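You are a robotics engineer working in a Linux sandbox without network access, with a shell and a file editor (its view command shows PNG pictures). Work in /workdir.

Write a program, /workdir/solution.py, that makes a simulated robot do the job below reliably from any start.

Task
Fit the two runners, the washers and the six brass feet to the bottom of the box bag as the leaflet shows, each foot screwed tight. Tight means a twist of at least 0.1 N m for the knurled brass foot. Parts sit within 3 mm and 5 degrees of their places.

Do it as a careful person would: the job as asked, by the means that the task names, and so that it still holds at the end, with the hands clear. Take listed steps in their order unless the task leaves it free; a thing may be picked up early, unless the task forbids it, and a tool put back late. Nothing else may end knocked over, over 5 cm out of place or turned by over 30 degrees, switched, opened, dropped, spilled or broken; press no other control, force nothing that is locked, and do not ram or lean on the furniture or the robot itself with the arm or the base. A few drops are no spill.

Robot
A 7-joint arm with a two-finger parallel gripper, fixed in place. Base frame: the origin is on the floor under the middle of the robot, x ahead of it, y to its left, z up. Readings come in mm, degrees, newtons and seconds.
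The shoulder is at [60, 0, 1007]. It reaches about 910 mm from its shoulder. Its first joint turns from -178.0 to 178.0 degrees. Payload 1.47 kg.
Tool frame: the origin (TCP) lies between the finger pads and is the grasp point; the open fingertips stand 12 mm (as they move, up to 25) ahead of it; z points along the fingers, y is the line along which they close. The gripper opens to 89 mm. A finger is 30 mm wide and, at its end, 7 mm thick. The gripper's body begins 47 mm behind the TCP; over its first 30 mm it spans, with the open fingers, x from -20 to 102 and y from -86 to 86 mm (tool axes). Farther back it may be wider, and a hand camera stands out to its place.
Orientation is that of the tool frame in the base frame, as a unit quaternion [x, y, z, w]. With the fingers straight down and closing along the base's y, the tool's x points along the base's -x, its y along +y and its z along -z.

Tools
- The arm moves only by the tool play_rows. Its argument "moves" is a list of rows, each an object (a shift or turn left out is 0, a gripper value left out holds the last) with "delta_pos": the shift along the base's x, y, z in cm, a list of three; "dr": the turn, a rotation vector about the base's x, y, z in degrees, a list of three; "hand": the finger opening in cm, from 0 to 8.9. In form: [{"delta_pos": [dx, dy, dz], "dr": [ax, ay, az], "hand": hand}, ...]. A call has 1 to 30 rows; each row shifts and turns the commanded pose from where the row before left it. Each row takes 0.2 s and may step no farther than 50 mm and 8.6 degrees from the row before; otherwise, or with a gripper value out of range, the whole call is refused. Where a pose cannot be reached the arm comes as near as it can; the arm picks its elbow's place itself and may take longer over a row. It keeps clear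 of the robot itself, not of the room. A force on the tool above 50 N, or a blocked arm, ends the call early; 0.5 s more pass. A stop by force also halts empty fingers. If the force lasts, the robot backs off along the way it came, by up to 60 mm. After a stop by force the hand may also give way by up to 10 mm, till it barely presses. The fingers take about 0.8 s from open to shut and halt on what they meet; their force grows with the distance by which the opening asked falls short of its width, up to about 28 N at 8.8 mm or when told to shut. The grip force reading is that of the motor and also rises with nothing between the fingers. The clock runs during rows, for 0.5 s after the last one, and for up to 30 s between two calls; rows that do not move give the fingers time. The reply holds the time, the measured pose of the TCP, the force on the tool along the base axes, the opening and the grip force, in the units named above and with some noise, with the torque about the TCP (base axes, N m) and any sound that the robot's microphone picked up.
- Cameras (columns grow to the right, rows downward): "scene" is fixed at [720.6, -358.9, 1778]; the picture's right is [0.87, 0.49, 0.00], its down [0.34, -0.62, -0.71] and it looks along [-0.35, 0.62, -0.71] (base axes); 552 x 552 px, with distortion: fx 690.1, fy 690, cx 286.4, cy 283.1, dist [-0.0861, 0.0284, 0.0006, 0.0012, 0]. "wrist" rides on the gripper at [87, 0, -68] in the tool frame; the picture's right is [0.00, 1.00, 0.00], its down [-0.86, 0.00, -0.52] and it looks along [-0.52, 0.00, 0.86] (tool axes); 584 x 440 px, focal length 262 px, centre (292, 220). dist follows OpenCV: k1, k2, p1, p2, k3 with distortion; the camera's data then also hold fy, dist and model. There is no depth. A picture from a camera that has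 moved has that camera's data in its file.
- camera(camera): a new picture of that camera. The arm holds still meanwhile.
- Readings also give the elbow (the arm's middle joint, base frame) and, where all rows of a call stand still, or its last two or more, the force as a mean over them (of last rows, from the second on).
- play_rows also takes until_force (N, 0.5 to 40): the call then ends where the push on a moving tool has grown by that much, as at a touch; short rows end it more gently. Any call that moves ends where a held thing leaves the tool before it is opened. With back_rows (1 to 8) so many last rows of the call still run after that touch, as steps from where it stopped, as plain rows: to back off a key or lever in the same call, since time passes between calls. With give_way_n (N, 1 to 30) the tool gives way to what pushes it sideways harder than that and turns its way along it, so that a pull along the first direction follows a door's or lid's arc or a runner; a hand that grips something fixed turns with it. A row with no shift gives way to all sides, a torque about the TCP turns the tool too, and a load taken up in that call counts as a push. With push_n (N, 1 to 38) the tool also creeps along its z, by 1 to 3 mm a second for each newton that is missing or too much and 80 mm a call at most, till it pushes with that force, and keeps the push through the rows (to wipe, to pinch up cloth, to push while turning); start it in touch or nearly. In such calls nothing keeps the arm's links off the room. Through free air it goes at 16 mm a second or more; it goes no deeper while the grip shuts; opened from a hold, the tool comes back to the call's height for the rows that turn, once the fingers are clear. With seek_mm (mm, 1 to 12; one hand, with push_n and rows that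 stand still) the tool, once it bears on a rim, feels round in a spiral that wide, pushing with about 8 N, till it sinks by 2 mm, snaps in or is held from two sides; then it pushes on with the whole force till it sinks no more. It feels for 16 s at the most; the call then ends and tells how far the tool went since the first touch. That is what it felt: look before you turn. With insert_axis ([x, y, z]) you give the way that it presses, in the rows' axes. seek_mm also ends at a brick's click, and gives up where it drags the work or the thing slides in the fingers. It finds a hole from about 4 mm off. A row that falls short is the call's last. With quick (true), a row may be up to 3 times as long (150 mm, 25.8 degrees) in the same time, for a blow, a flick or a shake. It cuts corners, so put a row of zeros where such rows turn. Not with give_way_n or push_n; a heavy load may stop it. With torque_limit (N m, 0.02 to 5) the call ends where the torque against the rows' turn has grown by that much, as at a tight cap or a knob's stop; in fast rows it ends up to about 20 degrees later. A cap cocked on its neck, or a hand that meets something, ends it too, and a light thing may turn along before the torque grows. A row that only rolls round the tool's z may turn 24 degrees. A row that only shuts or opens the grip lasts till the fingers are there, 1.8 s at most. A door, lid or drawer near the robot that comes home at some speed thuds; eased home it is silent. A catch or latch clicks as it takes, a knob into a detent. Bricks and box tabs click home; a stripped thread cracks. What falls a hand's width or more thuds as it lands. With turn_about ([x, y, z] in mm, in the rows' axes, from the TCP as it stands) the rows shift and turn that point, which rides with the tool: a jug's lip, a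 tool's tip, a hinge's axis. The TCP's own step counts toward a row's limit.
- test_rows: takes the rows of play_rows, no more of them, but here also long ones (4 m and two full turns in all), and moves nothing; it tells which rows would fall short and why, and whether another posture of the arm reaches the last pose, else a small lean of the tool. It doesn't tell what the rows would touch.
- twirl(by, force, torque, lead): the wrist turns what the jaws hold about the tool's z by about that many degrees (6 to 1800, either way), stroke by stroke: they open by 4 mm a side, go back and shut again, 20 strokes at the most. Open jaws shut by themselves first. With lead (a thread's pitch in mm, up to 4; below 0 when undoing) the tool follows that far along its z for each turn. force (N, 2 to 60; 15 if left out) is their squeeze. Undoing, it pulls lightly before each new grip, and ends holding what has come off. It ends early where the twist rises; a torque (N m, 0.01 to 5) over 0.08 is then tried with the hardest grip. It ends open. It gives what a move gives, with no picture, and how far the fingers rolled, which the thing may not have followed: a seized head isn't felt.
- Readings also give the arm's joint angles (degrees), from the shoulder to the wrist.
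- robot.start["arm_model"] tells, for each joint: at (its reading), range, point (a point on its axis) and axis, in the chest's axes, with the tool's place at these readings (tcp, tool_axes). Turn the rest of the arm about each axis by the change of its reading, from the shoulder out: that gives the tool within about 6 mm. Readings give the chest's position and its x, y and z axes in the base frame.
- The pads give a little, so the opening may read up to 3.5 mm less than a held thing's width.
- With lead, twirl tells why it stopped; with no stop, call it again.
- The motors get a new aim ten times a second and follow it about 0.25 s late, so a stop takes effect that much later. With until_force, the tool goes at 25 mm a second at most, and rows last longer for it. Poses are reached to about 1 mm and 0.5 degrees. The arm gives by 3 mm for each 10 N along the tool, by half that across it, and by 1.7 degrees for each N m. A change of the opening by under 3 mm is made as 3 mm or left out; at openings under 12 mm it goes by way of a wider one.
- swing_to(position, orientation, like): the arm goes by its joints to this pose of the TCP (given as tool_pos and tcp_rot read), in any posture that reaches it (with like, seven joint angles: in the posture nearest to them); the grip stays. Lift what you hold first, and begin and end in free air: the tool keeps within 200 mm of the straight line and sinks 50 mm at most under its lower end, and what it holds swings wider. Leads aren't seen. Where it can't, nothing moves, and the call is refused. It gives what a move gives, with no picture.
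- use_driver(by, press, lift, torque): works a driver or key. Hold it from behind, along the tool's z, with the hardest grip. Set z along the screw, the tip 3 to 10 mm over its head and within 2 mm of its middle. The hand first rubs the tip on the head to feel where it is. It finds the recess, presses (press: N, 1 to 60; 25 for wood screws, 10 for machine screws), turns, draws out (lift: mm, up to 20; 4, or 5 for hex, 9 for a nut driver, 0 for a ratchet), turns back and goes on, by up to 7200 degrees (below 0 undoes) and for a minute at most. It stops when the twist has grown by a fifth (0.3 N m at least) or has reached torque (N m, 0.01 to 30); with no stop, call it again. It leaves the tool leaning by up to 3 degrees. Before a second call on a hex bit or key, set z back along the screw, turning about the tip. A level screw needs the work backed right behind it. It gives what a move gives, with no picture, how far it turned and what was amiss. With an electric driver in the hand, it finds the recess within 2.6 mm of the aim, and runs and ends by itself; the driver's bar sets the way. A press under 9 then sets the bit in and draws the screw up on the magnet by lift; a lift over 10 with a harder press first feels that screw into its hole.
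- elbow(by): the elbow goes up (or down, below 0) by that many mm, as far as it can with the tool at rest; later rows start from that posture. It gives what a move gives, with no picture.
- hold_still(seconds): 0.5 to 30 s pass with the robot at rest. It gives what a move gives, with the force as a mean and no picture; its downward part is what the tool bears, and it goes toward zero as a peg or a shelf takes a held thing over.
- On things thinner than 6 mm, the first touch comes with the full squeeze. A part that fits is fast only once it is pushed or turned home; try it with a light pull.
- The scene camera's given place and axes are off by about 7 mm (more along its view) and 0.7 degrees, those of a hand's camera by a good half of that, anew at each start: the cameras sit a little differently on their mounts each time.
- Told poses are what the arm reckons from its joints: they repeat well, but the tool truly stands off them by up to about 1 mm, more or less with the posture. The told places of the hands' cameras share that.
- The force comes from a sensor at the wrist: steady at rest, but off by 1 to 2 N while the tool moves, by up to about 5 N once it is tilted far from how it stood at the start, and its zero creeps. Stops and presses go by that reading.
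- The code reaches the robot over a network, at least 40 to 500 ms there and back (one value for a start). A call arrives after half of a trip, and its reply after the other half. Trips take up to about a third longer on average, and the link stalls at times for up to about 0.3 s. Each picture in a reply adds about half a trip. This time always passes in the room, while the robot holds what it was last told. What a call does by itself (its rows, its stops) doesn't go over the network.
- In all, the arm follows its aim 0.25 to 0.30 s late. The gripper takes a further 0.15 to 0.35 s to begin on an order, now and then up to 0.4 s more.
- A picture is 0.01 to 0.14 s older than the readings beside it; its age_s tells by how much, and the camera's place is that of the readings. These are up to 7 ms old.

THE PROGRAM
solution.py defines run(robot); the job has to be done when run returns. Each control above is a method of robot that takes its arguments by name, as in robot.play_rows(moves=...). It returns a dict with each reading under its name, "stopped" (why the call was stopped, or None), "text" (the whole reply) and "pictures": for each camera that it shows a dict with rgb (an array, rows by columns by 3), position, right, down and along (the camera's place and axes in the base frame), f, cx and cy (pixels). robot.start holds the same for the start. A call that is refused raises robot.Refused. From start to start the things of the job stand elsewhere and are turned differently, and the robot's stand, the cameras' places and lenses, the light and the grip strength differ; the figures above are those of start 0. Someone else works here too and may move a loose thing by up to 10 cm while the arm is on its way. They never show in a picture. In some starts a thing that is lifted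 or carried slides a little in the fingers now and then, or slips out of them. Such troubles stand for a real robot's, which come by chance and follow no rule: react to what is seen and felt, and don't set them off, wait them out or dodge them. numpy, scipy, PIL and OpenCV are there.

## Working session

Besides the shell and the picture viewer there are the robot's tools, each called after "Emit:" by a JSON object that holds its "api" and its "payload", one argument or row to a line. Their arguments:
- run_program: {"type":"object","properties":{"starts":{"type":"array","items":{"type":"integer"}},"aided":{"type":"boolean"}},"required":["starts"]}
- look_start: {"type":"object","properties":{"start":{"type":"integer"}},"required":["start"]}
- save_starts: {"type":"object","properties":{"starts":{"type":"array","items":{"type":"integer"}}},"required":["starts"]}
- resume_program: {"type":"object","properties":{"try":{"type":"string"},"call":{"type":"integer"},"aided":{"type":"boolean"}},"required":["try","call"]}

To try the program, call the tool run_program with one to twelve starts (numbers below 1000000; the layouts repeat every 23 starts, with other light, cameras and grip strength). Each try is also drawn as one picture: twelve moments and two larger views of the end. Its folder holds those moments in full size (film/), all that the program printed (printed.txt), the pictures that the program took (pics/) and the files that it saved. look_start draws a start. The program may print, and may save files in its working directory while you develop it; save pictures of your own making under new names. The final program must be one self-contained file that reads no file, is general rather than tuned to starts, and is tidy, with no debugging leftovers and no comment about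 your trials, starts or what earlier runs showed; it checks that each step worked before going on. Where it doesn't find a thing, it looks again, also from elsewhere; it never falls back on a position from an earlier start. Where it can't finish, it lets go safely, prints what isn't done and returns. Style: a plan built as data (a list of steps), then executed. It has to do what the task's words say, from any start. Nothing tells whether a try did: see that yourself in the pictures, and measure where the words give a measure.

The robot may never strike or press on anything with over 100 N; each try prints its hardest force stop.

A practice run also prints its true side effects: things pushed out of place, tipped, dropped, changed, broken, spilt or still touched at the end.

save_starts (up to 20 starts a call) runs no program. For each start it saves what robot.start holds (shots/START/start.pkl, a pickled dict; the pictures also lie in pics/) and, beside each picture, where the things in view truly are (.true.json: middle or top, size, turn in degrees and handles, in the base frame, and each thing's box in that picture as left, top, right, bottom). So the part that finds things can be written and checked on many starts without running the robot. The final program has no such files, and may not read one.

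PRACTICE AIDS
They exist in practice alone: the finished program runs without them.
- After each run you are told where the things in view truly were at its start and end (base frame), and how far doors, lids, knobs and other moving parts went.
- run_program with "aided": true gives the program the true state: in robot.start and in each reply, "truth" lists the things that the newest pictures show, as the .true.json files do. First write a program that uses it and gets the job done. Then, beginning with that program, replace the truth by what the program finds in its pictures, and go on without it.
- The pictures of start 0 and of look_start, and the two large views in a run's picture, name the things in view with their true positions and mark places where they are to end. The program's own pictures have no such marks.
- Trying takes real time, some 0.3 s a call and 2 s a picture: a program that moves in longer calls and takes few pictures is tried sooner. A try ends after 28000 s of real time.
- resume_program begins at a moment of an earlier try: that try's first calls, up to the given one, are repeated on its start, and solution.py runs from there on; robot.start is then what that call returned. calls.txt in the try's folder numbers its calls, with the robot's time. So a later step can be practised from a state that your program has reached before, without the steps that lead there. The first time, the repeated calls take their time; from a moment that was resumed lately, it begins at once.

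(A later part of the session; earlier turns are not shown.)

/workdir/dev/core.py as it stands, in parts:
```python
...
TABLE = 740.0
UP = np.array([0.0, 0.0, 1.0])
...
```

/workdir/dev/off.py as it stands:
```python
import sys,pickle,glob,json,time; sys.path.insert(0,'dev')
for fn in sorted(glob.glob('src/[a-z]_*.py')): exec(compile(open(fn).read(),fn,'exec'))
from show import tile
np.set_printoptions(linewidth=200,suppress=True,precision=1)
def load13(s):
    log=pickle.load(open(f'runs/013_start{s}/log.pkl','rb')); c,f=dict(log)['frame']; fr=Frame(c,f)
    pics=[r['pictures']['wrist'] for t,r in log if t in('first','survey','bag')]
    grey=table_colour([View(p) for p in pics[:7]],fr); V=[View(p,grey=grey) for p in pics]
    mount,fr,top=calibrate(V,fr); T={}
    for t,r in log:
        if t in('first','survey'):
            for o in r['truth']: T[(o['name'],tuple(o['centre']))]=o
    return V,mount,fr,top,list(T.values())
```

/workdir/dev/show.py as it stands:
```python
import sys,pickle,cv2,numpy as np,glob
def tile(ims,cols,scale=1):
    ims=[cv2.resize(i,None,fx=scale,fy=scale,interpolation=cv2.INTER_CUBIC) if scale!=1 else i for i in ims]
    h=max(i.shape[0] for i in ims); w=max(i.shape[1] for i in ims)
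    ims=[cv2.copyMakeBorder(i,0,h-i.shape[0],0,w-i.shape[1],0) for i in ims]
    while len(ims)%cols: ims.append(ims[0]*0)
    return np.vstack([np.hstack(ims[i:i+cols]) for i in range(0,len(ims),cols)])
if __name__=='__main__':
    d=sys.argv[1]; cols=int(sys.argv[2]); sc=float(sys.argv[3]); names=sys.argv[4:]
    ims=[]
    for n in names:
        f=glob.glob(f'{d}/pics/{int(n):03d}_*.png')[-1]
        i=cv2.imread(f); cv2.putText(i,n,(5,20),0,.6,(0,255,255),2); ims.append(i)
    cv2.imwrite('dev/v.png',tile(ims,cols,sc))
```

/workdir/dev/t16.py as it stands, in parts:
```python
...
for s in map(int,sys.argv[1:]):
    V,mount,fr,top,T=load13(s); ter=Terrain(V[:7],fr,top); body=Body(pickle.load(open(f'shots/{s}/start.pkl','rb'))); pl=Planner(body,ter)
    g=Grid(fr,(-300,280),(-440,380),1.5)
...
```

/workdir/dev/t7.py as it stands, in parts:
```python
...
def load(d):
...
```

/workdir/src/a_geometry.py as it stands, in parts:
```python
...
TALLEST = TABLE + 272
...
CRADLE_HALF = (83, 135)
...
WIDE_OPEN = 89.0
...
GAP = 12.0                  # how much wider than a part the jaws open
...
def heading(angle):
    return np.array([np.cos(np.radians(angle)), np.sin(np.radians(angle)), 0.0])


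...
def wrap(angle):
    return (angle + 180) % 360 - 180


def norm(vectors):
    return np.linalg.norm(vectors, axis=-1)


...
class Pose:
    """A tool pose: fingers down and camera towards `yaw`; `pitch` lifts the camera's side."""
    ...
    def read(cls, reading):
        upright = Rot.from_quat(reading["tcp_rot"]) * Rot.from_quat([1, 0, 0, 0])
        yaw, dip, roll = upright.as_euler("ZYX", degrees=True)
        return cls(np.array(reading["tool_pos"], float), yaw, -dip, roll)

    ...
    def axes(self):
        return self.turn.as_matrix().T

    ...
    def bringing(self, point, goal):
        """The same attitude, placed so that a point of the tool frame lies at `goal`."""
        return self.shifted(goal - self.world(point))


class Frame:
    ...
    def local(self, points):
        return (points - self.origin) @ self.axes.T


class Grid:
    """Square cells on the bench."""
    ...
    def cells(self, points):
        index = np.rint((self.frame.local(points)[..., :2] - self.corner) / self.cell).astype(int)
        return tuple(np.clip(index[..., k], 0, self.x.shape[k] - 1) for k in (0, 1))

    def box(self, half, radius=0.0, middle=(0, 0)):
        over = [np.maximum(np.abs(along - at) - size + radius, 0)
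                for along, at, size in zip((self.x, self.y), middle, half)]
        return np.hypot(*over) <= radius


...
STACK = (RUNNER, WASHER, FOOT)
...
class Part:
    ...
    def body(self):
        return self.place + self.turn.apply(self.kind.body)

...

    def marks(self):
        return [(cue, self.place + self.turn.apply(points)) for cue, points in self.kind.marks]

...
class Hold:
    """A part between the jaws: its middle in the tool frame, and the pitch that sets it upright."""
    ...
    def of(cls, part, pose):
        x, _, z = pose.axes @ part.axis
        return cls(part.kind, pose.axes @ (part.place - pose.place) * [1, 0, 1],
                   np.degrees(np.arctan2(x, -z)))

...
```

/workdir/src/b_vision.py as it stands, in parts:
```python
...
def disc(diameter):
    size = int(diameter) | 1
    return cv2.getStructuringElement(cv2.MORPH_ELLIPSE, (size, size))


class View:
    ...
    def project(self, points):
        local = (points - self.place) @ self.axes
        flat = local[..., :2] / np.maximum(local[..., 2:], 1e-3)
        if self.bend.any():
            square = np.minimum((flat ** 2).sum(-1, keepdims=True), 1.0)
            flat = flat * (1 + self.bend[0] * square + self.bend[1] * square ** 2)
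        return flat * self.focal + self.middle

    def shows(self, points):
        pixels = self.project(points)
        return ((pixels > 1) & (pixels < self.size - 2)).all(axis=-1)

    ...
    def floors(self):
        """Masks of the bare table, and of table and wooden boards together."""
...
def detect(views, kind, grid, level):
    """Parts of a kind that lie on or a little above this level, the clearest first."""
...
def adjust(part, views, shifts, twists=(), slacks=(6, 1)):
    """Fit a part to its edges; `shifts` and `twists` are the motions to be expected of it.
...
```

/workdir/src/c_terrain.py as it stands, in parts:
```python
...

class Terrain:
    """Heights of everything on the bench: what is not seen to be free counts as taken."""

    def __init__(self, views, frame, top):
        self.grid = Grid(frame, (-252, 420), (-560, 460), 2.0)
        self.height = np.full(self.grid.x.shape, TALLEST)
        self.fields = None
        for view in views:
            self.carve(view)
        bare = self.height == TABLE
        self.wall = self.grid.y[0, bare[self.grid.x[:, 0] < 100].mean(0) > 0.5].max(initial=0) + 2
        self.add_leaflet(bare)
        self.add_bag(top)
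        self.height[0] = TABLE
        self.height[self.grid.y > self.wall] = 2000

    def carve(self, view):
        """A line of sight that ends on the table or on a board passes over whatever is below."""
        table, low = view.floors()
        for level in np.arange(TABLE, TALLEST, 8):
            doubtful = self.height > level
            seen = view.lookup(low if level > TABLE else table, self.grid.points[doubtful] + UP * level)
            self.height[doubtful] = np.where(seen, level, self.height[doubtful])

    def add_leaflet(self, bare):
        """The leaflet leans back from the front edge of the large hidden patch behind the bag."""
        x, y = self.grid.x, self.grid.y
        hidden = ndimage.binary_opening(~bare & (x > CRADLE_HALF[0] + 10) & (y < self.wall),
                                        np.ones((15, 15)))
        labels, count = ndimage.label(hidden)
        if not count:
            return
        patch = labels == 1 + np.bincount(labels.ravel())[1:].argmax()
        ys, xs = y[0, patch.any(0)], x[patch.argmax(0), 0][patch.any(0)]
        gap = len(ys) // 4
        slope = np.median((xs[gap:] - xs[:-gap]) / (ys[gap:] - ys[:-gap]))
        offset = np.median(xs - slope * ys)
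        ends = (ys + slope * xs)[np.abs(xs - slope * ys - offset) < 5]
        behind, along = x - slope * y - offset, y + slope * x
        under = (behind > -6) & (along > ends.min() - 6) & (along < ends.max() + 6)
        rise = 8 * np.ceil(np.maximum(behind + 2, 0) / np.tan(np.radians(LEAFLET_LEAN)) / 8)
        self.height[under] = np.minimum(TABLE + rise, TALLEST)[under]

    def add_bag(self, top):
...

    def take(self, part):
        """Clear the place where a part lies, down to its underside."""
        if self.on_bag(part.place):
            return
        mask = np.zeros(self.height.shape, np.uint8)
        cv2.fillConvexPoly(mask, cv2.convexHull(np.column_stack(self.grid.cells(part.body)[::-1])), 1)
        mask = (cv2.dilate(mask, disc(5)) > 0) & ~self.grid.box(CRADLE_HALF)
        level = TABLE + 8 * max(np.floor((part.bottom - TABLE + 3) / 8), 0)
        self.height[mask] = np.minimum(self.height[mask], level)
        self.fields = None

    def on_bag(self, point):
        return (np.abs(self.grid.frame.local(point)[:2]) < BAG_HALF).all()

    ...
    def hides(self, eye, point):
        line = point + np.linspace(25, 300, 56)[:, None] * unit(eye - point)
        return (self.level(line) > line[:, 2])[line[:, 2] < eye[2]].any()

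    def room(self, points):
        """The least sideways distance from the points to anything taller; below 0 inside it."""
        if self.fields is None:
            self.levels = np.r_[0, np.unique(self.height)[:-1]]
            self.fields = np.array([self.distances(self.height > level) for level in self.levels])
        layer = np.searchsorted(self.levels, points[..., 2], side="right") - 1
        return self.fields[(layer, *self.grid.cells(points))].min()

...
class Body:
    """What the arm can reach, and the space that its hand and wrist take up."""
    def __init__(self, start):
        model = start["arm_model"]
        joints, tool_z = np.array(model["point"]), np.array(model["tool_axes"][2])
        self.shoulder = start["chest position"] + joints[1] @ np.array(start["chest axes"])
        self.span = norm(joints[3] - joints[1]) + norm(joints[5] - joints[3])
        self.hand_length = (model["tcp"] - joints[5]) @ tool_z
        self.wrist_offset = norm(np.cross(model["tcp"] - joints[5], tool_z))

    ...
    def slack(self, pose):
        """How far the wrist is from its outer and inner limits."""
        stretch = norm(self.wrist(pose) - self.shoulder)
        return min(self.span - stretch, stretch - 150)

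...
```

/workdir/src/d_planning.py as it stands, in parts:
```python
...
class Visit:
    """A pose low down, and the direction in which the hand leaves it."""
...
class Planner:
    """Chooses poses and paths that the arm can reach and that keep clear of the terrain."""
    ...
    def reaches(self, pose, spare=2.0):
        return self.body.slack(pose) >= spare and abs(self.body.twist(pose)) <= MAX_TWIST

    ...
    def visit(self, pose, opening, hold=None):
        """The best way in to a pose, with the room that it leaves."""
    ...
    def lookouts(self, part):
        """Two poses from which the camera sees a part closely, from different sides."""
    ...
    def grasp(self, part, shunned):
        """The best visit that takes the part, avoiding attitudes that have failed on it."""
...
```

```bash
cd /workdir && cat solution.py | head -120; ls runs | tail -30; ls dev
```

```text
import cv2
import numpy as np
from scipy import ndimage
from scipy.optimize import least_squares
from scipy.spatial.transform import Rotation as Rot

TABLE = 740.0
UP = np.array([0.0, 0.0, 1.0])
DOWN = Rot.from_quat([0, 1, 0, 0])


def heading(deg):
    return np.array([np.cos(np.radians(deg)), np.sin(np.radians(deg)), 0.0])


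def bearing(v):
    return np.degrees(np.arctan2(v[1], v[0]))


def wrap(deg):
    return (deg + 180) % 360 - 180


def unit(v):
    return v / np.linalg.norm(v, axis=-1, keepdims=True)


def attitude(yaw, pitch=0.0, roll=0.0):
    """Tool pointing down with its camera towards `yaw`; `pitch` lifts the camera."""
    return Rot.from_euler("ZYX", [yaw, -pitch, roll], degrees=True) * Rot.from_quat([1, 0, 0, 0])


class View:
    def __init__(self, picture, mount=np.zeros(6)):
        self.rgb = np.asarray(picture["rgb"])
        self.told = (np.array(picture["position"], float),
                     np.column_stack([picture[k] for k in ("right", "down", "along")]))
        self.focal = np.array([picture["f"], picture.get("fy", picture["f"])])
        self.middle = np.array([picture["cx"], picture["cy"]])
        self.dist = np.array(picture.get("dist", np.zeros(5)), float)
        self.remount(mount)

    def remount(self, mount):
        place, axes = self.told
        self.place = place + axes @ mount[:3]
        self.axes = axes @ Rot.from_rotvec(mount[3:], degrees=True).as_matrix()

    def project(self, points):
        local = (np.asarray(points, float) - self.place) @ self.axes
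        flat = local[..., :2] / np.maximum(local[..., 2:], 1e-3)
        if self.dist.any():
            r2 = np.minimum((flat ** 2).sum(-1, keepdims=True), 1.0)
            flat = flat * (1 + self.dist[0] * r2 + self.dist[1] * r2 ** 2)
        return flat * self.focal + self.middle

    def on_level(self, pixels, z):
        pixels = np.asarray(pixels, float)
        flat = ((pixels - self.middle) / self.focal).reshape(-1, 1, 2)
        flat = cv2.undistortPoints(flat, np.eye(3), self.dist).reshape(pixels.shape)
        rays = np.concatenate([flat, np.ones_like(flat[..., :1])], -1) @ self.axes.T
        return self.place + rays * (z - self.place[2]) / np.minimum(rays[..., 2:], -1e-3)

    def sample(self, image, points, outside=0):
        pixels = np.clip(self.project(points), -9999, 9999).astype(np.float32)
        return cv2.remap(image, pixels[..., 0], pixels[..., 1], cv2.INTER_LINEAR, borderValue=outside)


class Chain:
    def __init__(self, start):
        model = start["arm_model"]
        self.at = np.array(model["at"], float)
        self.low, self.high = np.array(model["range"], float).T
        chest, axes = np.array(start["chest position"]), np.array(start["chest axes"])
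        self.points = chest + np.array(model["point"]) @ axes
        self.axes = unit(np.array(model["axis"]) @ axes)
        self.tcp = chest + np.array(model["tcp"]) @ axes
        self.tool = (np.array(model["tool_axes"]) @ axes).T
        self.shoulder = self.points[1]

    def forward(self, joints):
        turns = Rot.from_rotvec(self.axes * (joints - self.at)[:, None], degrees=True).as_matrix()
        turn, shift, points, axes = np.eye(3), np.zeros(3), [], []
        for point, axis, own in zip(self.points, self.axes, turns):
            points.append(turn @ point + shift)
            axes.append(turn @ axis)
            turn = turn @ own
            shift = points[-1] - turn @ point
        return turn @ self.tcp + shift, turn @ self.tool, np.array(points), np.array(axes)

    def solve(self, place, turn, joints=None, margin=4.0):
        azimuth = bearing(place - self.shoulder)
        if joints is None:
            joints = np.array([azimuth, 20, 0, 90, 0, 60, wrap(azimuth - bearing(turn.apply([1, 0, 0])) - bearing(turn.apply([0, 1, 0])) * 0)])
        goal = turn.as_matrix()
        for _ in range(60):
            tcp, tool, points, axes = self.forward(joints)
            error = np.r_[place - tcp, 200 * cv2.Rodrigues(goal @ tool.T)[0].ravel()]
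            if np.abs(error).max() < 0.3:
                return joints
            slope = np.vstack([np.cross(axes, tcp - points).T, 200 * axes.T]) * [1, 1, 0.3, 1, 1, 1, 1]
            step = np.degrees(slope.T @ np.linalg.solve(slope @ slope.T + 30 * np.eye(6), error)) * [1, 1, 0.3, 1, 1, 1, 1]
            joints = np.clip(joints + step * min(1, 20 / np.abs(step).max()), self.low + margin, self.high - margin)
        return None

import pickle
class Arm:
    def __init__(s,robot):
        s.r=robot; s.last=robot.start; s.log=[]; s.sync(); s.mount=np.zeros(6)
        s.chain=Chain(robot.start) if 'arm_model' in robot.start else None
    def sync(s): s.cp,s.cR=s.p,s.R
    @property
    def p(s): return np.array(s.last['tool_pos'],float)
    @property
    def R(s): return Rot.from_quat(s.last['tcp_rot'])
    def P(s,tag):
        l=s.last; extra=[x for x in l['text'].split('\n') if x.split(':')[0] not in ('t','tool_pos','tcp_rot','ft_force','wrist_torque','grip_width','finger_force','joint angles','elbow','chest position','chest axes',"joints allow a turn about the tool's z of")]
        print(tag,l['t'],l['tool_pos'],'F',l['ft_force'],'T',l['wrist_torque'],'g',l['grip_width'],l['finger_force'],'J7',l['joint angles'][6],extra)
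    def call(s,name,show=False,**k):
        r=getattr(s.r,name)(**k)
        if 'tool_pos' in r: s.last=r
003_start2
004_start2
005_start2
006_start17
006_start2
007_start2
008_start2
009_start2
010_start2
011_start2
012_start2
013_start1
013_start10
013_start11
013_start12
013_start13
013_start15
013_start18
013_start19
013_start20
013_start3
013_start7
013_start9
base.py
cal.pkl
core.py
exp.py
feet.png
leaf.png
lst.py
lst2.py
m0.png
m1.png
m2.png
m3.png
montage.py
off.py
show.py
t1.py
t10.py
t11.py
t12.py
t13.py
t14.py
t15.py
t16.py
t2.py
t3.py
t4.py
t5.py
t6.py
t7.py
t8.py
t9.py
v.png
v2.png
vis.py
w0.png
w1.png
w2.png
w3.png
```

View /workdir/start0/pics/000_scene.png

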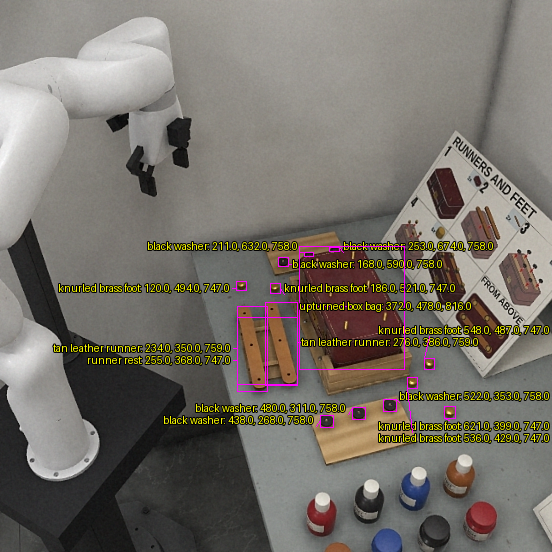

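View /workdir/start0/pics/000_wrist.png

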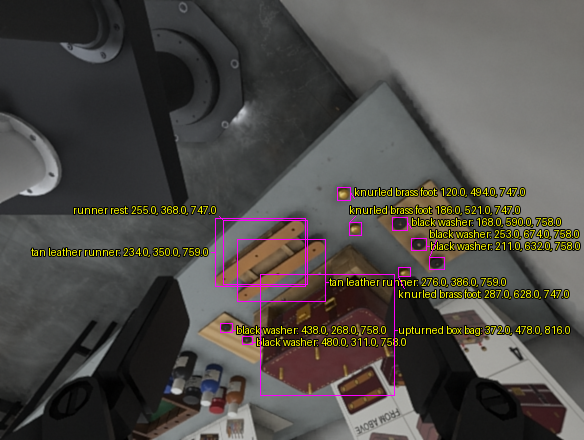

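```bash
cd /workdir && sed -n 120,260p solution.py; cat dev/t11.py; cat runs/013_start1/printed.txt | head -30; cat runs/013_start1/calls.txt | head -50
```

```text
        if 'tool_pos' in r: s.last=r
        if show or r['stopped']: s.P(name)
        if name not in('play_rows','camera','hold_still') or r['stopped'] or 'push_n' in k: s.sync()
        return r
    def go(s,p,R=None,hand=None,step=40,turn=8,still=2,**k):
        R=s.cR if R is None else R; p=np.array(p,float)
        d=p-s.cp; rv=(R*s.cR.inv()).as_rotvec(degrees=True)
        n=max(1,int(np.ceil(np.linalg.norm(d)/step)),int(np.ceil(np.linalg.norm(rv)/turn)))
        row={'delta_pos':(d/n/10).tolist(),'dr':(rv/n).tolist()}
        if hand is not None: row['hand']=hand/10
        rows=[row]*n+[{}]*still; s.cp,s.cR=p,R
        for i in range(0,len(rows),30):
            r=s.call('play_rows',moves=rows[i:i+30],**k)
            if r['stopped']: break
        return r
    def grip(s,w,show=True): return s.call('play_rows',show=show,moves=[{'hand':w/10},{},{}])
    def swing(s,p,R):
        p=np.array(p,float); q=s.chain.solve(p,R)
        if q is None: print('no ik',p); return False
        s.call('swing_to',position=p.tolist(),orientation=R.as_quat().tolist(),like=q.tolist()); s.call('hold_still',seconds=.5); s.cp,s.cR=p,R
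        return True
    def pic(s,tag,cam='wrist'):
        r=s.call('camera',camera=cam)
        s.log.append((tag,dict(r)))
        return View(r['pictures'][cam],s.mount if cam=='wrist' else np.zeros(6))
    def save(s):
        pickle.dump(s.log,open('log.pkl','wb'))
def bag_blob(v):
    f=cv2.GaussianBlur(v.rgb,(0,0),1).astype(np.float32)+4
    R,G,B=f.transpose(2,0,1); u=np.log(R/G); w=np.log(G/B)
    m=((u>0.2)&(w<0.35*u)).astype(np.uint8)*255
    gx,gy=np.meshgrid(np.arange(-300,1000,2.),np.arange(-700,1000,2.),indexing='ij')
    o=v.sample(m,np.dstack([gx,gy,gx*0+861]))>128
    o=ndimage.binary_opening(o,np.ones((9,9)))
    l,n=ndimage.label(o); a=np.bincount(l.ravel())[1:]*4; i=a.argmax()
    return a[i],np.c_[gx[l==i+1],gy[l==i+1]]
def run(robot):
    a=Arm(robot)
    try:
        area,pts=max((bag_blob(View(p)) for p in robot.start['pictures'].values()),key=lambda x:x[0])
        c=np.r_[pts.mean(0),0]; az=bearing(c-a.chain.shoulder)
        a.swing(c-heading(az)*70+UP*1120,attitude(az,31))
        v=a.pic('first'); area,pts=bag_blob(v)
        (x,y),(w,h),ang=cv2.minAreaRect(pts.astype(np.float32))
        f=ang+(90 if w>h else 0); f=az+((f-az+90)%180-90); c=np.array([x,y,0]); a.log.append(('frame',(c,f)))
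        F,L=heading(f),heading(f+90)
        for fx,fy in [(-170,0),(-170,190),(70,190),(120,0),(70,-250),(-170,-250)]:
            p=c+F*(fx-40)+L*fy+UP*1060
            while a.chain.solve(p,attitude(f,31)) is None: p-=F*20
            a.go(p,attitude(f,31)); a.pic('survey')
        a.go(c-F*100+UP*1060)
        a.go(c-F*100+UP*950,attitude(f,0))
        for yaw,p in [(-90,c),(0,c-F*60),(90,c)]:
            a.go(p+UP*930,attitude(f+yaw,0)); a.pic('bag')
        a.go(c-F*30+UP*930,attitude(f,31)); a.pic('bag')
        if abs(c[0]-452)<15 and abs(c[1]-175)<15:
            a.go(c-F*100+UP*1000,attitude(f,0))
            for yaw in range(-135,136,45):
                a.go(c-F*100+UP*1000,attitude(f+yaw,0),hand=30); a.pic('hand','scene')
    finally: a.save()
exec(open('dev/off.py').read())
ims=[]
for s in (1,3,7,9,10,11,12,13,15,18,19,20):
    t0=time.time(); V,mount,fr,top,T=load13(s); ter=Terrain(V[:7],fr,top); t1=time.time()
    g=Grid(fr,(-300,280),(-440,380),1.5); out=[]
    for kind,nm in((RUNNER,'leather'),(WASHER,'washer'),(FOOT,'foot')):
        P=detect(V[:7],kind,g,TABLE); tr=np.array([o['centre'] for o in T if nm in o['name']])
        e=[norm(tr-p.place).min() for p in P]
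        Q=[locate(p,V[:7]) for p in P]; e2=[norm(tr-q.place).min() if q else -1 for q in Q]; print('    ',np.array(e2),[int(q.tilt) for q in Q if q and q.tilt>1]) if len(sys.argv)>1 else 0
        out.append((len(P),float(round(max([x for x in e if x<8]+[0]),1)),[fr.local(p.place).round().tolist() for p,x in zip(P,e) if x>=8],len(detect(V[:7],kind,g,top))))
    print(s,mount,round(top,1),ter.wall,out,round(t1-t0,1),round(time.time()-t1,1))
    ims.append(cv2.applyColorMap((np.sqrt((np.minimum(ter.height,1100)[::-1,::-1]-740)/360)*255).astype(np.uint8),cv2.COLORMAP_TURBO))
cv2.imwrite('dev/v.png',tile(ims,4,.9))
1 4.0 s swing_to
2 5.1 s hold_still
3 5.2 s camera
4 7.2 s play_rows
5 7.3 s camera
6 9.4 s play_rows
7 9.6 s camera
8 11.9 s play_rows
9 12.0 s camera
10 14.2 s play_rows
11 14.3 s camera
12 16.8 s play_rows
13 16.9 s camera
14 19.7 s play_rows
15 19.8 s camera
16 22.3 s play_rows
17 24.2 s play_rows
18 27.7 s play_rows
19 27.8 s camera
20 31.3 s play_rows
21 31.4 s camera
22 35.0 s play_rows
23 35.1 s camera
24 38.6 s play_rows
25 38.7 s camera
```

```bash
cd /workdir && python3 - <<'E'
import json,glob
for f in glob.glob('shots/9/pics/*scene*.true.json'):
    d=json.load(open(f)); 
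    for o in (d if isinstance(d,list) else d.get('things',d)): print(o)
E
python3 dev/t11.py 2>&1 | cut -c1-220
```

```text
{'name': 'tan leather runner', 'centre': [279.0, 152.0, 759.0], 'size': [210.0, 26.0, 8.0], 'yaw': -90.0, 'tilt': 0, 'foot_top_z': [755.0, 763.0], 'box': [175, 331, 246, 422]}
{'name': 'tan leather runner', 'centre': [335.0, 152.0, 759.0], 'size': [210.0, 26.0, 8.0], 'yaw': -90.0, 'tilt': 0, 'foot_top_z': [755.0, 763.0], 'box': [206, 320, 280, 407]}
{'name': 'black washer', 'centre': [326.0, 395.0, 758.0], 'size': [24.0, 24.0, 4.0], 'yaw': -88.0, 'tilt': 0, 'foot_top_z': [756.0, 760.0], 'box': [166, 277, 180, 287]}
{'name': 'black washer', 'centre': [386.0, 398.0, 758.0], 'size': [24.0, 24.0, 4.0], 'yaw': -88.0, 'tilt': 0, 'foot_top_z': [756.0, 760.0], 'box': [196, 267, 210, 276]}
{'name': 'black washer', 'centre': [446.0, 400.0, 758.0], 'size': [24.0, 24.0, 4.0], 'yaw': -88.0, 'tilt': 0, 'foot_top_z': [756.0, 760.0], 'box': [225, 256, 231, 266]}
{'name': 'black washer', 'centre': [383.0, -17.0, 758.0], 'size': [24.0, 24.0, 4.0], 'yaw': -89.0, 'tilt': 0, 'foot_top_z': [756.0, 760.0], 'box': [321, 413, 339, 427]}
{'name': 'black washer', 'centre': [443.0, -16.0, 758.0], 'size': [24.0, 24.0, 4.0], 'yaw': -89.0, 'tilt': 0, 'foot_top_z': [756.0, 760.0], 'box': [356, 396, 373, 411]}
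{'name': 'black washer', 'centre': [503.0, -16.0, 758.0], 'size': [24.0, 24.0, 4.0], 'yaw': -89.0, 'tilt': 0, 'foot_top_z': [756.0, 760.0], 'box': [389, 381, 406, 395]}
{'name': 'knurled brass foot', 'centre': [220.0, 224.0, 747.0], 'size': [18.0, 18.0, 14.0], 'yaw': -155.0, 'tilt': 0, 'foot_top_z': [740.0, 753.0], 'box': [148, 359, 161, 372]}
{'name': 'knurled brass foot', 'centre': [576.0, 462.0, 747.0], 'size': [18.0, 18.0, 14.0], 'yaw': 51.0, 'tilt': 0, 'foot_top_z': [740.0, 753.0], 'box': [271, 227, 280, 236]}
{'name': 'knurled brass foot', 'centre': [282.0, 311.0, 747.0], 'size': [18.0, 18.0, 14.0], 'yaw': -19.0, 'tilt': 0, 'foot_top_z': [740.0, 753.0], 'box': [164, 316, 176, 328]}
{'name': 'knurled brass foot', 'centre': [433.0, -129.0, 747.0], 'size': [18.0, 18.0, 14.0], 'yaw': -142.0, 'tilt': 0, 'foot_top_z': [740.0, 753.0], 'box': [400, 458, 416, 474]}
{'name': 'knurled brass foot', 'centre': [556.0, -28.0, 747.0], 'size': [18.0, 18.0, 14.0], 'yaw': -74.0, 'tilt': 0, 'foot_top_z': [740.0, 753.0], 'box': [422, 378, 436, 393]}
{'name': 'knurled brass foot', 'centre': [313.0, -52.0, 747.0], 'size': [18.0, 18.0, 14.0], 'yaw': 112.0, 'tilt': 0, 'foot_top_z': [740.0, 753.0], 'box': [292, 456, 307, 472]}
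{'name': 'upturned box bag', 'centre': [451.0, 175.0, 816.0], 'size': [236.0, 138.0, 131.0], 'yaw': -90.0, 'tilt': 0, 'foot_top_z': [750.0, 881.0], 'box': [230, 230, 378, 366]}
{'name': 'fittings board', 'centre': [385.0, 425.0, 751.0], 'size': [100.0, 170.0, 22.0], 'yaw': -88.0, 'tilt': 0, 'foot_top_z': [740.0, 761.0], 'box': [143, 244, 232, 301]}
1 [-0.2  0.9 -4.7  0.1  0.2 -0.6] 863.0 334.0 [(2, 1.5, [], 0), (6, 5.2, [], 0), (6, 2.7, [], 0)] 2.4 3.6
3 [ 3.4 -1.  -5.   0.3  0.6  0. ] 863.3 332.0 [(2, 0.8, [], 0), (6, 3.3, [], 0), (6, 7.8, [], 0)] 2.4 3.4
7 [ 2.4 -2.5  3.1  0.2  0.5 -0.2] 862.4 334.0 [(2, 1.2, [], 0), (7, 4.1, [[-163.0, -47.0, 747.0]], 0), (6, 4.4, [], 0)] 2.6 3.2
9 [-3.9  1.   2.5  0.1 -0.   0.3] 863.0 334.0 [(2, 0.7, [], 0), (6, 4.9, [], 0), (6, 1.8, [], 0)] 2.6 3.5
10 [-1.   1.1  4.7  0.3  0.   0.2] 862.1 334.0 [(2, 0.8, [], 0), (7, 4.8, [[-141.0, -101.0, 765.0]], 0), (6, 2.7, [], 0)] 2.5 3.2
11 [ 2.1  3.  -3.6  0.6 -0.3 -0. ] 862.8 334.0 [(2, 1.2, [], 0), (7, 4.7, [[-180.0, 90.0, 752.0]], 0), (6, 3.0, [], 0)] 2.3 3.2
12 [ 2.9  3.5 -3.8  0.1  0.1 -0. ] 862.7 334.0 [(2, 1.5, [], 0), (6, 3.9, [], 0), (6, 4.3, [], 0)] 2.2 2.9
13 [ 1.  -1.4  0.6  0.5 -0.2 -0.3] 863.4 350.0 [(2, 0.6, [], 0), (6, 2.4, [], 0), (6, 1.8, [], 0)] 2.2 3.0
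15 [-1.9 -1.2  2.8 -0.2 -0.  -0. ] 863.5 334.0 [(2, 0.1, [], 0), (5, 4.5, [], 0), (6, 2.0, [], 0)] 2.2 3.0
18 [-1.1  3.2 -7.3 -0.1 -0.2  0.3] 863.3 332.0 [(2, 0.9, [], 0), (6, 3.1, [], 0), (6, 3.2, [], 0)] 2.1 2.8
19 [ 1.9 -0.2  3.1  0.4 -0.2  0.1] 863.1 344.0 [(2, 1.1, [], 0), (6, 5.7, [], 0), (6, 2.7, [], 0)] 2.0 3.0
20 [-1.4 -1.6 -0.6  0.3 -0.1  0.3] 863.4 342.0 [(2, 0.8, [], 0), (6, 4.2, [], 0), (6, 2.0, [], 0)] 2.1 3.0
```

View /workdir/dev/v.png

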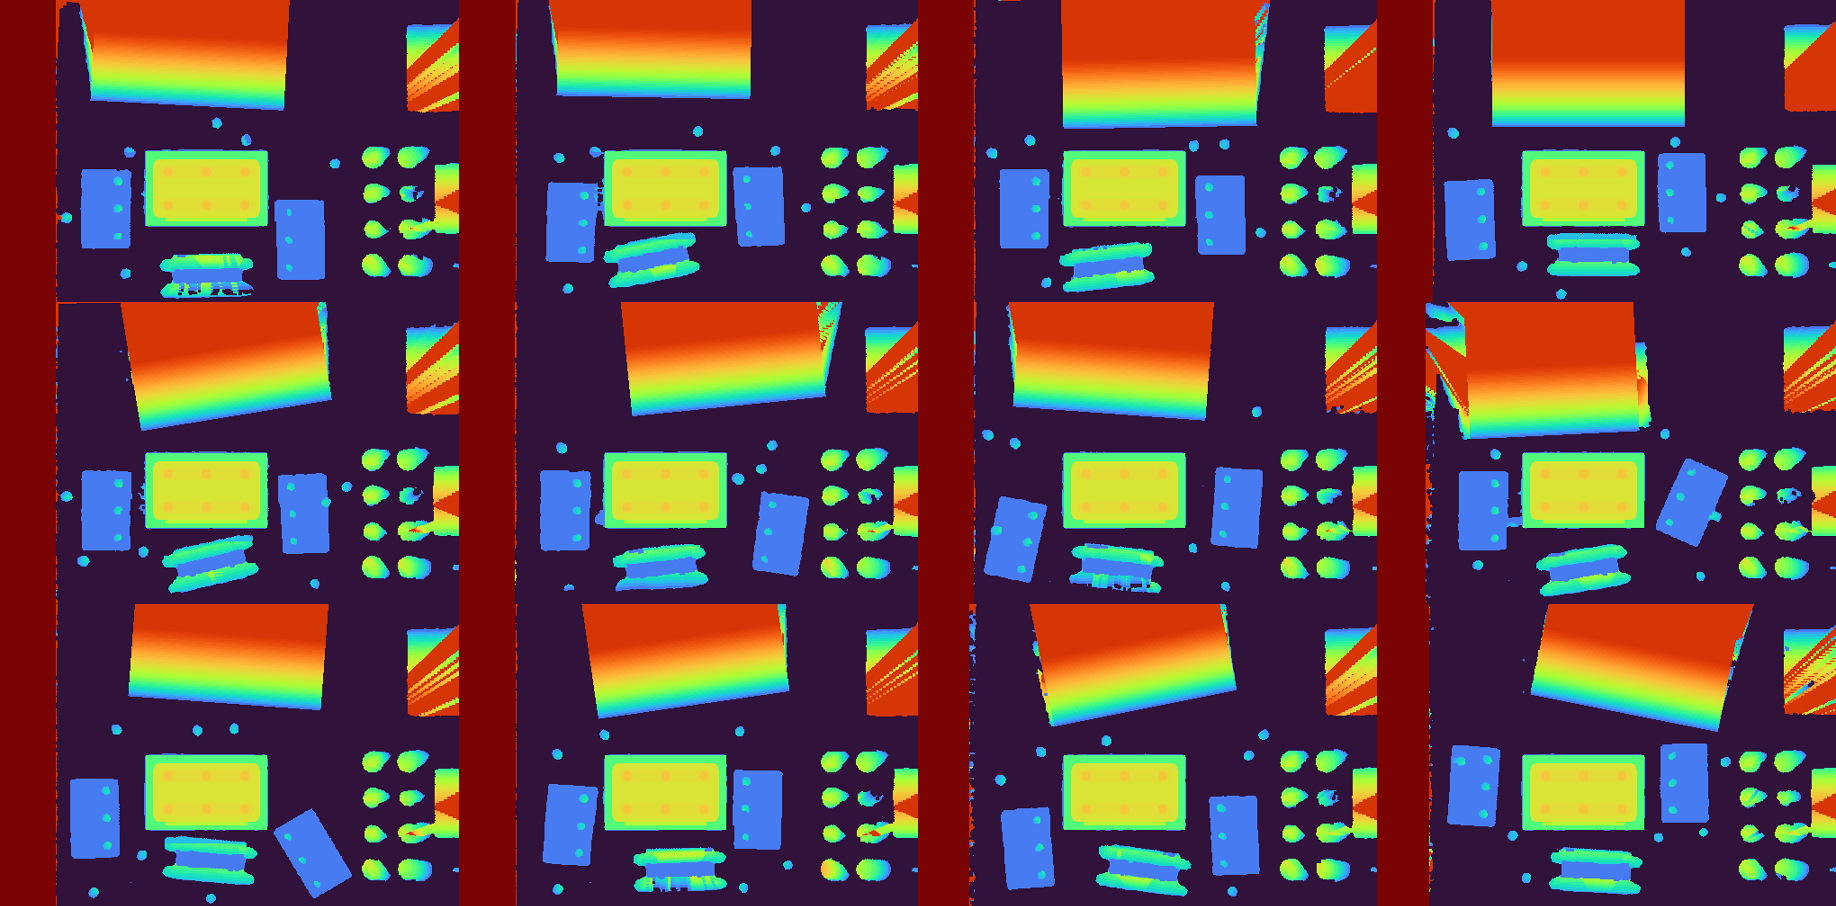

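```bash
cd /workdir && cat > dev/t17.py <<'E'
exec(open('dev/off.py').read())
from collections import Counter
s=int(sys.argv[1])
V,mount,fr,top,T=load13(s); ter=Terrain(V[:7],fr,top); body=Body(pickle.load(open(f'shots/{s}/start.pkl','rb'))); self=Planner(body,ter)
g=Grid(fr,(-300,280),(-440,380),1.5)
for kind in STACK:
    for part in detect(V[:7],kind,g,TABLE)[:2]:
        c=Counter()
        for height, side, yaw, pitch in product((175, 215), range(0, 360, 45), (0, 45, -45, 90, -90),(CAMERA_PITCH, 10, 50)):
            sight = UP + 0.47 * heading(self.frame.yaw + 90 + side)
            eye = part.place + height * sight
            pose = Pose(eye, self.frame.yaw + yaw, pitch).bringing(CAMERA, eye)
            seen = (part.body - eye) @ replace(pose, pitch=pitch - CAMERA_PITCH).axes.T
            ahead, aside = (seen[:, :2] / seen[:, 2:]).T
            if ahead.min() < -0.2 or ahead.max() > 0.7 or np.abs(aside).max() > 0.95: c['fov']+=1
            elif not self.reaches(pose, 30): c['reach']+=1
            elif any(self.terrain.hides(eye, point) for point in part.body[::len(part.body) // 9]): c['hid']+=1
            elif self.room([pose, Visit(pose, UP).gate], WIDE_OPEN) < 20: c['room']+=1
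            else: c['ok']+=1
        print(kind.name,fr.local(part.place),c)
print(body.span,body.shoulder,body.hand_length,body.wrist_offset)
E
python3 dev/t17.py 9; python3 - <<'E'
import pickle,numpy as np
for s in range(23):
    d=pickle.load(open(f'/workdir/shots/{s}/start.pkl','rb')); print(s,np.round(d['tool_pos']),np.round(d['tcp_rot'],1),np.round(d['joint angles']),end=' | ' if s%2==0 else '\n')
E
```

```text
runner [-175.4  -22.6  758.6] Counter({'fov': 224, 'reach': 12, 'hid': 4})
runner [-119.1  -22.8  758.8] Counter({'fov': 224, 'reach': 11, 'hid': 5})
washer [-128.1  220.9  755.1] Counter({'fov': 110, 'hid': 107, 'reach': 23})
washer [ -8.  226.  753.3] Counter({'hid': 114, 'fov': 110, 'reach': 16})
foot [-172.7  135.8  745.5] Counter({'fov': 110, 'hid': 72, 'reach': 38, 'ok': 10, 'room': 10})
foot [ 102.2 -203.3  746.1] Counter({'fov': 110, 'hid': 80, 'room': 34, 'ok': 14, 'reach': 2})
648.8245894844304 [  60.    -0.1 1006.9] 246.79724 76.0535712924081
0 [  28.  410. 1057.] [0. 1. 0. 0.] [ 93. -13.   1. 116.   0.  77. -86.] | 1 [ 390.  -38. 1104.] [0. 1. 0. 0.] [  68.  -49.  -44.  118.  -32.  100. -151.]
2 [ 390.   29. 1110.] [0. 1. 0. 0.] [  75.  -46.  -43.  118.  -30.   99. -142.] | 3 [ 217.  397. 1051.] [0. 1. 0. 0.] [  68.  -10.    1.  114.    0.   76. -112.]
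4 [ 433.  261. 1114.] [0. 1. 0. 0.] [  35.   -4.   -0.   97.    0.   87. -145.] | 5 [ 347.  406. 1130.] [-0.  1.  0.  0.] [  55.    5.    0.   84.    0.   91. -125.]
6 [ 367.  137. 1102.] [-0.  1.  0.  0.] [  69.  -34.  -31.  120.  -17.   90. -138.] | 7 [ 462. -204. 1116.] [ 0.  1.  0. -0.] [-28.  -4.   1.  98.   0.  87. 153.]
8 [ 425. -183. 1110.] [0. 1. 0. 0.] [-45. -14.  16. 107.   4.  86. 150.] | 9 [ 407.  346. 1061.] [0. 1. 0. 0.] [  43.    2.    2.   99.   -0.   79. -135.]
10 [ 358.  169. 1153.] [-0.  1. -0. -0.] [  62.  -26.  -23.  109.  -10.   96. -140.] | 11 [ 408. -219. 1051.] [0. 1. 0. 0.] [-41. -13.   8. 117.   2.  76. 146.]
12 [ 389.  -48. 1119.] [-0.  1. -0.  0.] [  66.  -48.  -43.  115.  -32.  102. -154.] | 13 [  89.  441. 1057.] [-0.  1.  0.  0.] [ 86.  -7.   0. 110.   0.  77. -94.]
14 [ 308.  331. 1150.] [0. 1. 0. 0.] [  52.  -10.    1.   98.    0.   92. -127.] | 15 [-115.  418. 1123.] [-0.  1.  0.  0.] [112.  -4.   1.  96.   0.  88. -67.]
16 [ -74.  360. 1142.] [0. 1. 0. 0.] [109. -16.   1. 105.   0.  91. -70.] | 17 [ 430.  190. 1135.] [-0.  1.  0.  0.] [  64.  -13.  -32.  100.   -7.   90. -147.]
18 [ -45.  495. 1061.] [-0.  1. -0.  0.] [100.   5.   2.  95.  -0.  80. -78.] | 19 [-137.  373. 1110.] [0. 1. 0. 0.] [117. -10.   0. 105.   0.  86. -62.]
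20 [1.00e+00 3.57e+02 1.10e+03] [-0.  1.  0.  0.] [ 99. -22.   0. 117.   0.  85. -81.] | 21 [ 378.  103. 1101.] [0. 1. 0. 0.] [  68.  -36.  -34.  120.  -19.   91. -141.]
22 [ 416. -204. 1066.] [0. 1. 0. 0.] [-39. -14.   8. 115.   2.  79. 148.] | 
```

```bash
cd /workdir && python3 - <<'E'
import re
p='src/c_terrain.py'; s=open(p).read()
s=s.replace('''    def __init__(self, views, frame, top):
        self.grid = Grid(frame, (-252, 420), (-560, 460), 2.0)
        self.height = np.full(self.grid.x.shape, TALLEST)
        self.fields = None
        for view in views:
            self.carve(view)
''','''    def __init__(self, views, frame, top, parts):
        self.grid = Grid(frame, (-252, 420), (-560, 460), 2.0)
        self.height = np.full(self.grid.x.shape, TALLEST)
        self.fields = None
        for view in views:
            self.carve(view, parts)
''')
s=s.replace('''        self.add_bag(top)
        self.height[0] = TABLE
''','''        self.add_bag(top)
        for part in parts:
            self.put(part)
        self.height[0] = TABLE
''')
s=s.replace('''    def carve(self, view):
        """A line of sight that ends on the table or on a board passes over whatever is below."""
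        table, low = view.floors()
''','''    def carve(self, view, parts):
        """A line of sight that ends on the table, a board or a part passes over whatever is below."""
        table, low = view.floors()
        for part in parts:
            if view.shows(part.place):
                low |= patch(low.shape, view.project(part.body), 4)
''')
a=s.index('    def take(self, part):'); b=s.index('    def on_bag')
s=s[:a]+'''    def under(self, part, margin):
        self.fields = None
        return patch(self.height.shape, np.column_stack(self.grid.cells(part.body)[::-1]), margin)

    def put(self, part):
        if not self.on_bag(part.place):
            mask = self.under(part, 0)
            self.height[mask] = np.maximum(self.height[mask], 8 * np.ceil((part.top - TABLE - 1) / 8) + TABLE)

    def take(self, part):
        """Clear the place where a part lies, down to its underside."""
        if not self.on_bag(part.place):
            mask = self.under(part, 2) & ~self.grid.box(CRADLE_HALF) & (self.grid.y <= self.wall)
            level = TABLE + 8 * max(np.floor((part.bottom - TABLE + 3) / 8), 0)
            self.height[mask] = np.minimum(self.height[mask], level)

'''+s[b:]
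s=s.replace('''class Terrain:''','''def patch(shape, corners, margin):
    """A mask of the convex hull of some (column, row) points, grown by a margin."""
    mask = np.zeros(shape, np.uint8)
    cv2.fillConvexPoly(mask, cv2.convexHull(np.rint(corners).astype(np.int32)), 1)
    return cv2.dilate(mask, disc(2 * margin)) > 0


class Terrain:''')
s=s.replace('''        patch = labels == 1 + np.bincount(labels.ravel())[1:].argmax()
        ys, xs = y[0, patch.any(0)], x[patch.argmax(0), 0][patch.any(0)]''','''        sheet = labels == 1 + np.bincount(labels.ravel())[1:].argmax()
        ys, xs = y[0, sheet.any(0)], x[sheet.argmax(0), 0][sheet.any(0)]''')
open(p,'w').write(s)
p='src/a_geometry.py'; s=open(p).read()
s=s.replace('''    def marks(self):''','''    @property
    def top(self):
        return self.body[:, 2].max()

    def marks(self):''')
open(p,'w').write(s)
p='src/d_planning.py'; s=open(p).read()
s=s.replace("ahead.min() < -0.2 or","ahead.min() < -0.08 or").replace("Visit(pose, UP).gate], WIDE_OPEN) < 20","Visit(pose, UP).gate], part.kind.width + GAP) < 20")
open(p,'w').write(s)
E
cat > dev/t16.py <<'E'
exec(open('dev/off.py').read())
import os
ims=[]
for s in map(int,sys.argv[1:]):
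    V,mount,fr,top,T=load13(s); g=Grid(fr,(-300,280),(-440,380),1.5); PP=[]
    for kind in STACK:
        for p in detect(V[:7],kind,g,TABLE):
            p=adjust(p,V[:7],5*np.eye(3))[0]; o=min(T,key=lambda o:norm(o['centre']-p.place))
            if norm(o['centre']-p.place)>8: continue
            if o['tilt']>170: p=replace(p,turn=Rot.from_euler('y',180,degrees=True))
            PP.append(p)
    ter=Terrain(V[:7],fr,top,PP); body=Body(pickle.load(open(f'shots/{s}/start.pkl','rb'))); pl=Planner(body,ter)
    ims.append(cv2.applyColorMap((np.sqrt((np.minimum(ter.height,1100)[::-1,::-1]-740)/360)*255).astype(np.uint8),cv2.COLORMAP_TURBO))
    for p in PP:
        kind=p.kind; t0=time.time(); ter.take(p)
        try: lk=[int(x.place[2]) for x in pl.lookouts(p)]
        except Setback as e: lk='NOLOOK'
        try:
            v=pl.grasp(p,[]); h=Hold.of(p,v.pose); r=pl.visit(v.pose,kind.width+GAP)[0]
            if v.pose.pitch or abs(h.middle[0])>1 or r<4 or isinstance(lk,str) or time.time()-t0>3: print(s,kind.name,f'{fr.local(p.place)[:2].round()} yaw{wrap(v.pose.yaw-fr.yaw):.0f} p{v.pose.pitch} x{h.middle[0]:.0f} room{r:.0f} sl{body.slack(v.pose):.0f} {lk} {time.time()-t0:.1f}s')
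        except Setback as e: print(s,kind.name,f'{fr.local(p.place)} FAIL')
cv2.imwrite('dev/v.png',tile(ims,4,.9))
E
python3 dev/t16.py 1 3 7 9 10 11 12 13 15 18 19 20
```

```text
1 foot [107. -88.] yaw30 p-4 x-11 room5 sl89 [858, 879] 3.0s
1 foot [-66. 310.] yaw-100 p-20 x4 room1 sl147 NOLOOK 2.9s
3 runner [-186.   23.] yaw101 p0 x0 room3 sl220 [830, 870] 0.3s
3 runner [-131.   34.] yaw-79 p45 x-11 room-1 sl133 [830, 830] 0.6s
3 washer [ -41. -182.] yaw-60 p-4 x0 room5 sl194 [829, 829] 2.4s
3 foot [ 68. 235.] yaw40 p15 x0 room12 sl17 [818, 858] 0.6s
3 foot [ 81. 156.] yaw20 p9 x-11 room-5 sl11 [818, 903] 1.4s
7 runner [-201.   33.] yaw97 p0 x0 room3 sl244 [830, 851] 0.3s
7 runner [-146.   39.] yaw97 p0 x0 room3 sl205 [830, 851] 0.3s
7 washer [ 15. 195.] yaw0 p9 x-0 room5 sl19 [828, 849] 1.2s
7 foot [106. 209.] yaw40 p30 x-11 room9 sl12 [817, 923] 0.8s
7 foot [ 78. 293.] yaw40 p35 x-11 room-3 sl4 NOLOOK 0.7s
9 runner [-175.  -23.] yaw90 p0 x0 room3 sl42 [851, 915] 0.3s
9 runner [-119.2  -23.   758.7] FAIL
9 foot [ 102. -203.] yaw0 p12 x-0 room9 sl218 [818, 839] 1.4s
9 foot [122. 288.] yaw-110 p-8 x-11 room10 sl73 [818, 839] 2.2s
10 runner [-189.  -16.] yaw103 p0 x0 room3 sl241 [830, 870] 0.3s
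10 runner [-135.   -4.] yaw-77 p40 x-11 room3 sl145 [830, 830] 0.6s
10 washer [ 15. 195.] yaw60 p9 x-0 room5 sl12 [827, 848] 1.2s
10 foot [-13. 309.] yaw60 p50 x-11 room-3 sl78 [817, 817] 1.0s
10 foot [-157.  272.] yaw-40 p0 x0 room1 sl57 [817, 838] 2.4s
11 runner [-200.    6.] yaw96 p0 x0 room3 sl207 [851, 851] 0.3s
11 runner [-145.   12.] yaw96 p0 x0 room3 sl238 [830, 851] 0.3s
11 foot [ 93. 229.] yaw30 p20 x-4 room12 sl12 [817, 857] 0.7s
11 foot [  25. -163.] yaw-110 p-4 x-11 room7 sl117 [817, 838] 2.7s
11 foot [-64. 142.] yaw100 p-8 x-11 room-3 sl89 NOLOOK 3.0s
12 runner [-200.   19.] yaw84 p0 x0 room3 sl193 [851, 851] 0.3s
12 runner [-145.   13.] yaw84 p0 x0 room3 sl244 [851, 851] 0.3s
12 washer [ -37. -221.] yaw30 p-12 x-4 room8 sl110 [830, 851] 2.3s
12 foot [ 173. -292.] yaw-20 p20 x-8 room9 sl18 [819, 819] 0.8s
12 foot [-89. 281.] yaw-50 p0 x-11 room9 sl76 [824, 845] 1.4s
12 foot [104. 242.] yaw30 p20 x-11 room12 sl13 [816, 856] 0.7s
12 foot [123. 302.] yaw40 p35 x-11 room-3 sl16 NOLOOK 0.8s
13 runner [-203.   -6.] yaw99 p3 x-0 room3 sl148 [892, 892] 0.3s
13 washer [ -16. -214.] yaw-40 p3 x-0 room5 sl183 [830, 822] 2.1s
13 foot [-70. 154.] yaw90 p-8 x0 room-1 sl145 [819, 819] 2.3s
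13 foot [ -59. -295.] yaw60 p-12 x11 room6 sl182 [823, 823] 2.6s
15 runner [-179.   -6.] yaw85 p9 x-11 room5 sl223 [852, 852] 0.3s
15 runner [-123.5  -10.8  759.2] FAIL
15 washer [  4. 221.] yaw0 p6 x0 room5 sl21 [829, 850] 1.3s
15 foot [141. -62.] yaw40 p15 x-11 room9 sl12 [859, 904] 0.8s
15 foot [137.  20.] yaw40 p15 x-11 room5 sl3 [819, 904] 1.2s
15 foot [138. 199.] yaw30 p30 x-8 room11 sl5 [858, 903] 0.7s
18 runner [-143.  -32.] yaw92 p0 x-8 room3 sl217 [852, 852] 0.4s
18 washer [-134.  190.] yaw40 p-4 x0 room5 sl148 [829, 829] 2.3s
18 foot [ 84. 239.] yaw30 p12 x-0 room10 sl16 [818, 839] 0.5s
18 foot [127. 134.] yaw-10 p9 x-0 room9 sl7 [818, 839] 0.6s
19 runner [-200.  -38.] yaw82 p0 x0 room3 sl134 [870, 891] 0.3s
19 runner [-145.  -45.] yaw82 p0 x0 room3 sl180 [830, 891] 0.3s
19 foot [ 90. 185.] yaw30 p3 x0 room12 sl15 [817, 838] 0.2s
19 foot [ 27. 274.] yaw-110 p-4 x-0 room12 sl12 [818, 839] 0.6s
19 foot [114.  40.] yaw-40 p-4 x-11 room7 sl34 [879, 879] 2.1s
20 runner [-202.  -26.] yaw-93 p-8 x-0 room5 sl99 [852, 852] 0.4s
20 runner [-146.  -30.] yaw-93 p-8 x-0 room5 sl151 [852, 852] 0.4s
20 foot [ 69. 272.] yaw30 p3 x0 room9 sl11 [826, 847] 0.3s
20 foot [  67. -314.] yaw-70 p6 x0 room9 sl144 [818, 818] 0.8s
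20 foot [ -89. -265.] yaw-150 p-20 x0 room12 sl148 [822, 883] 1.4s
```

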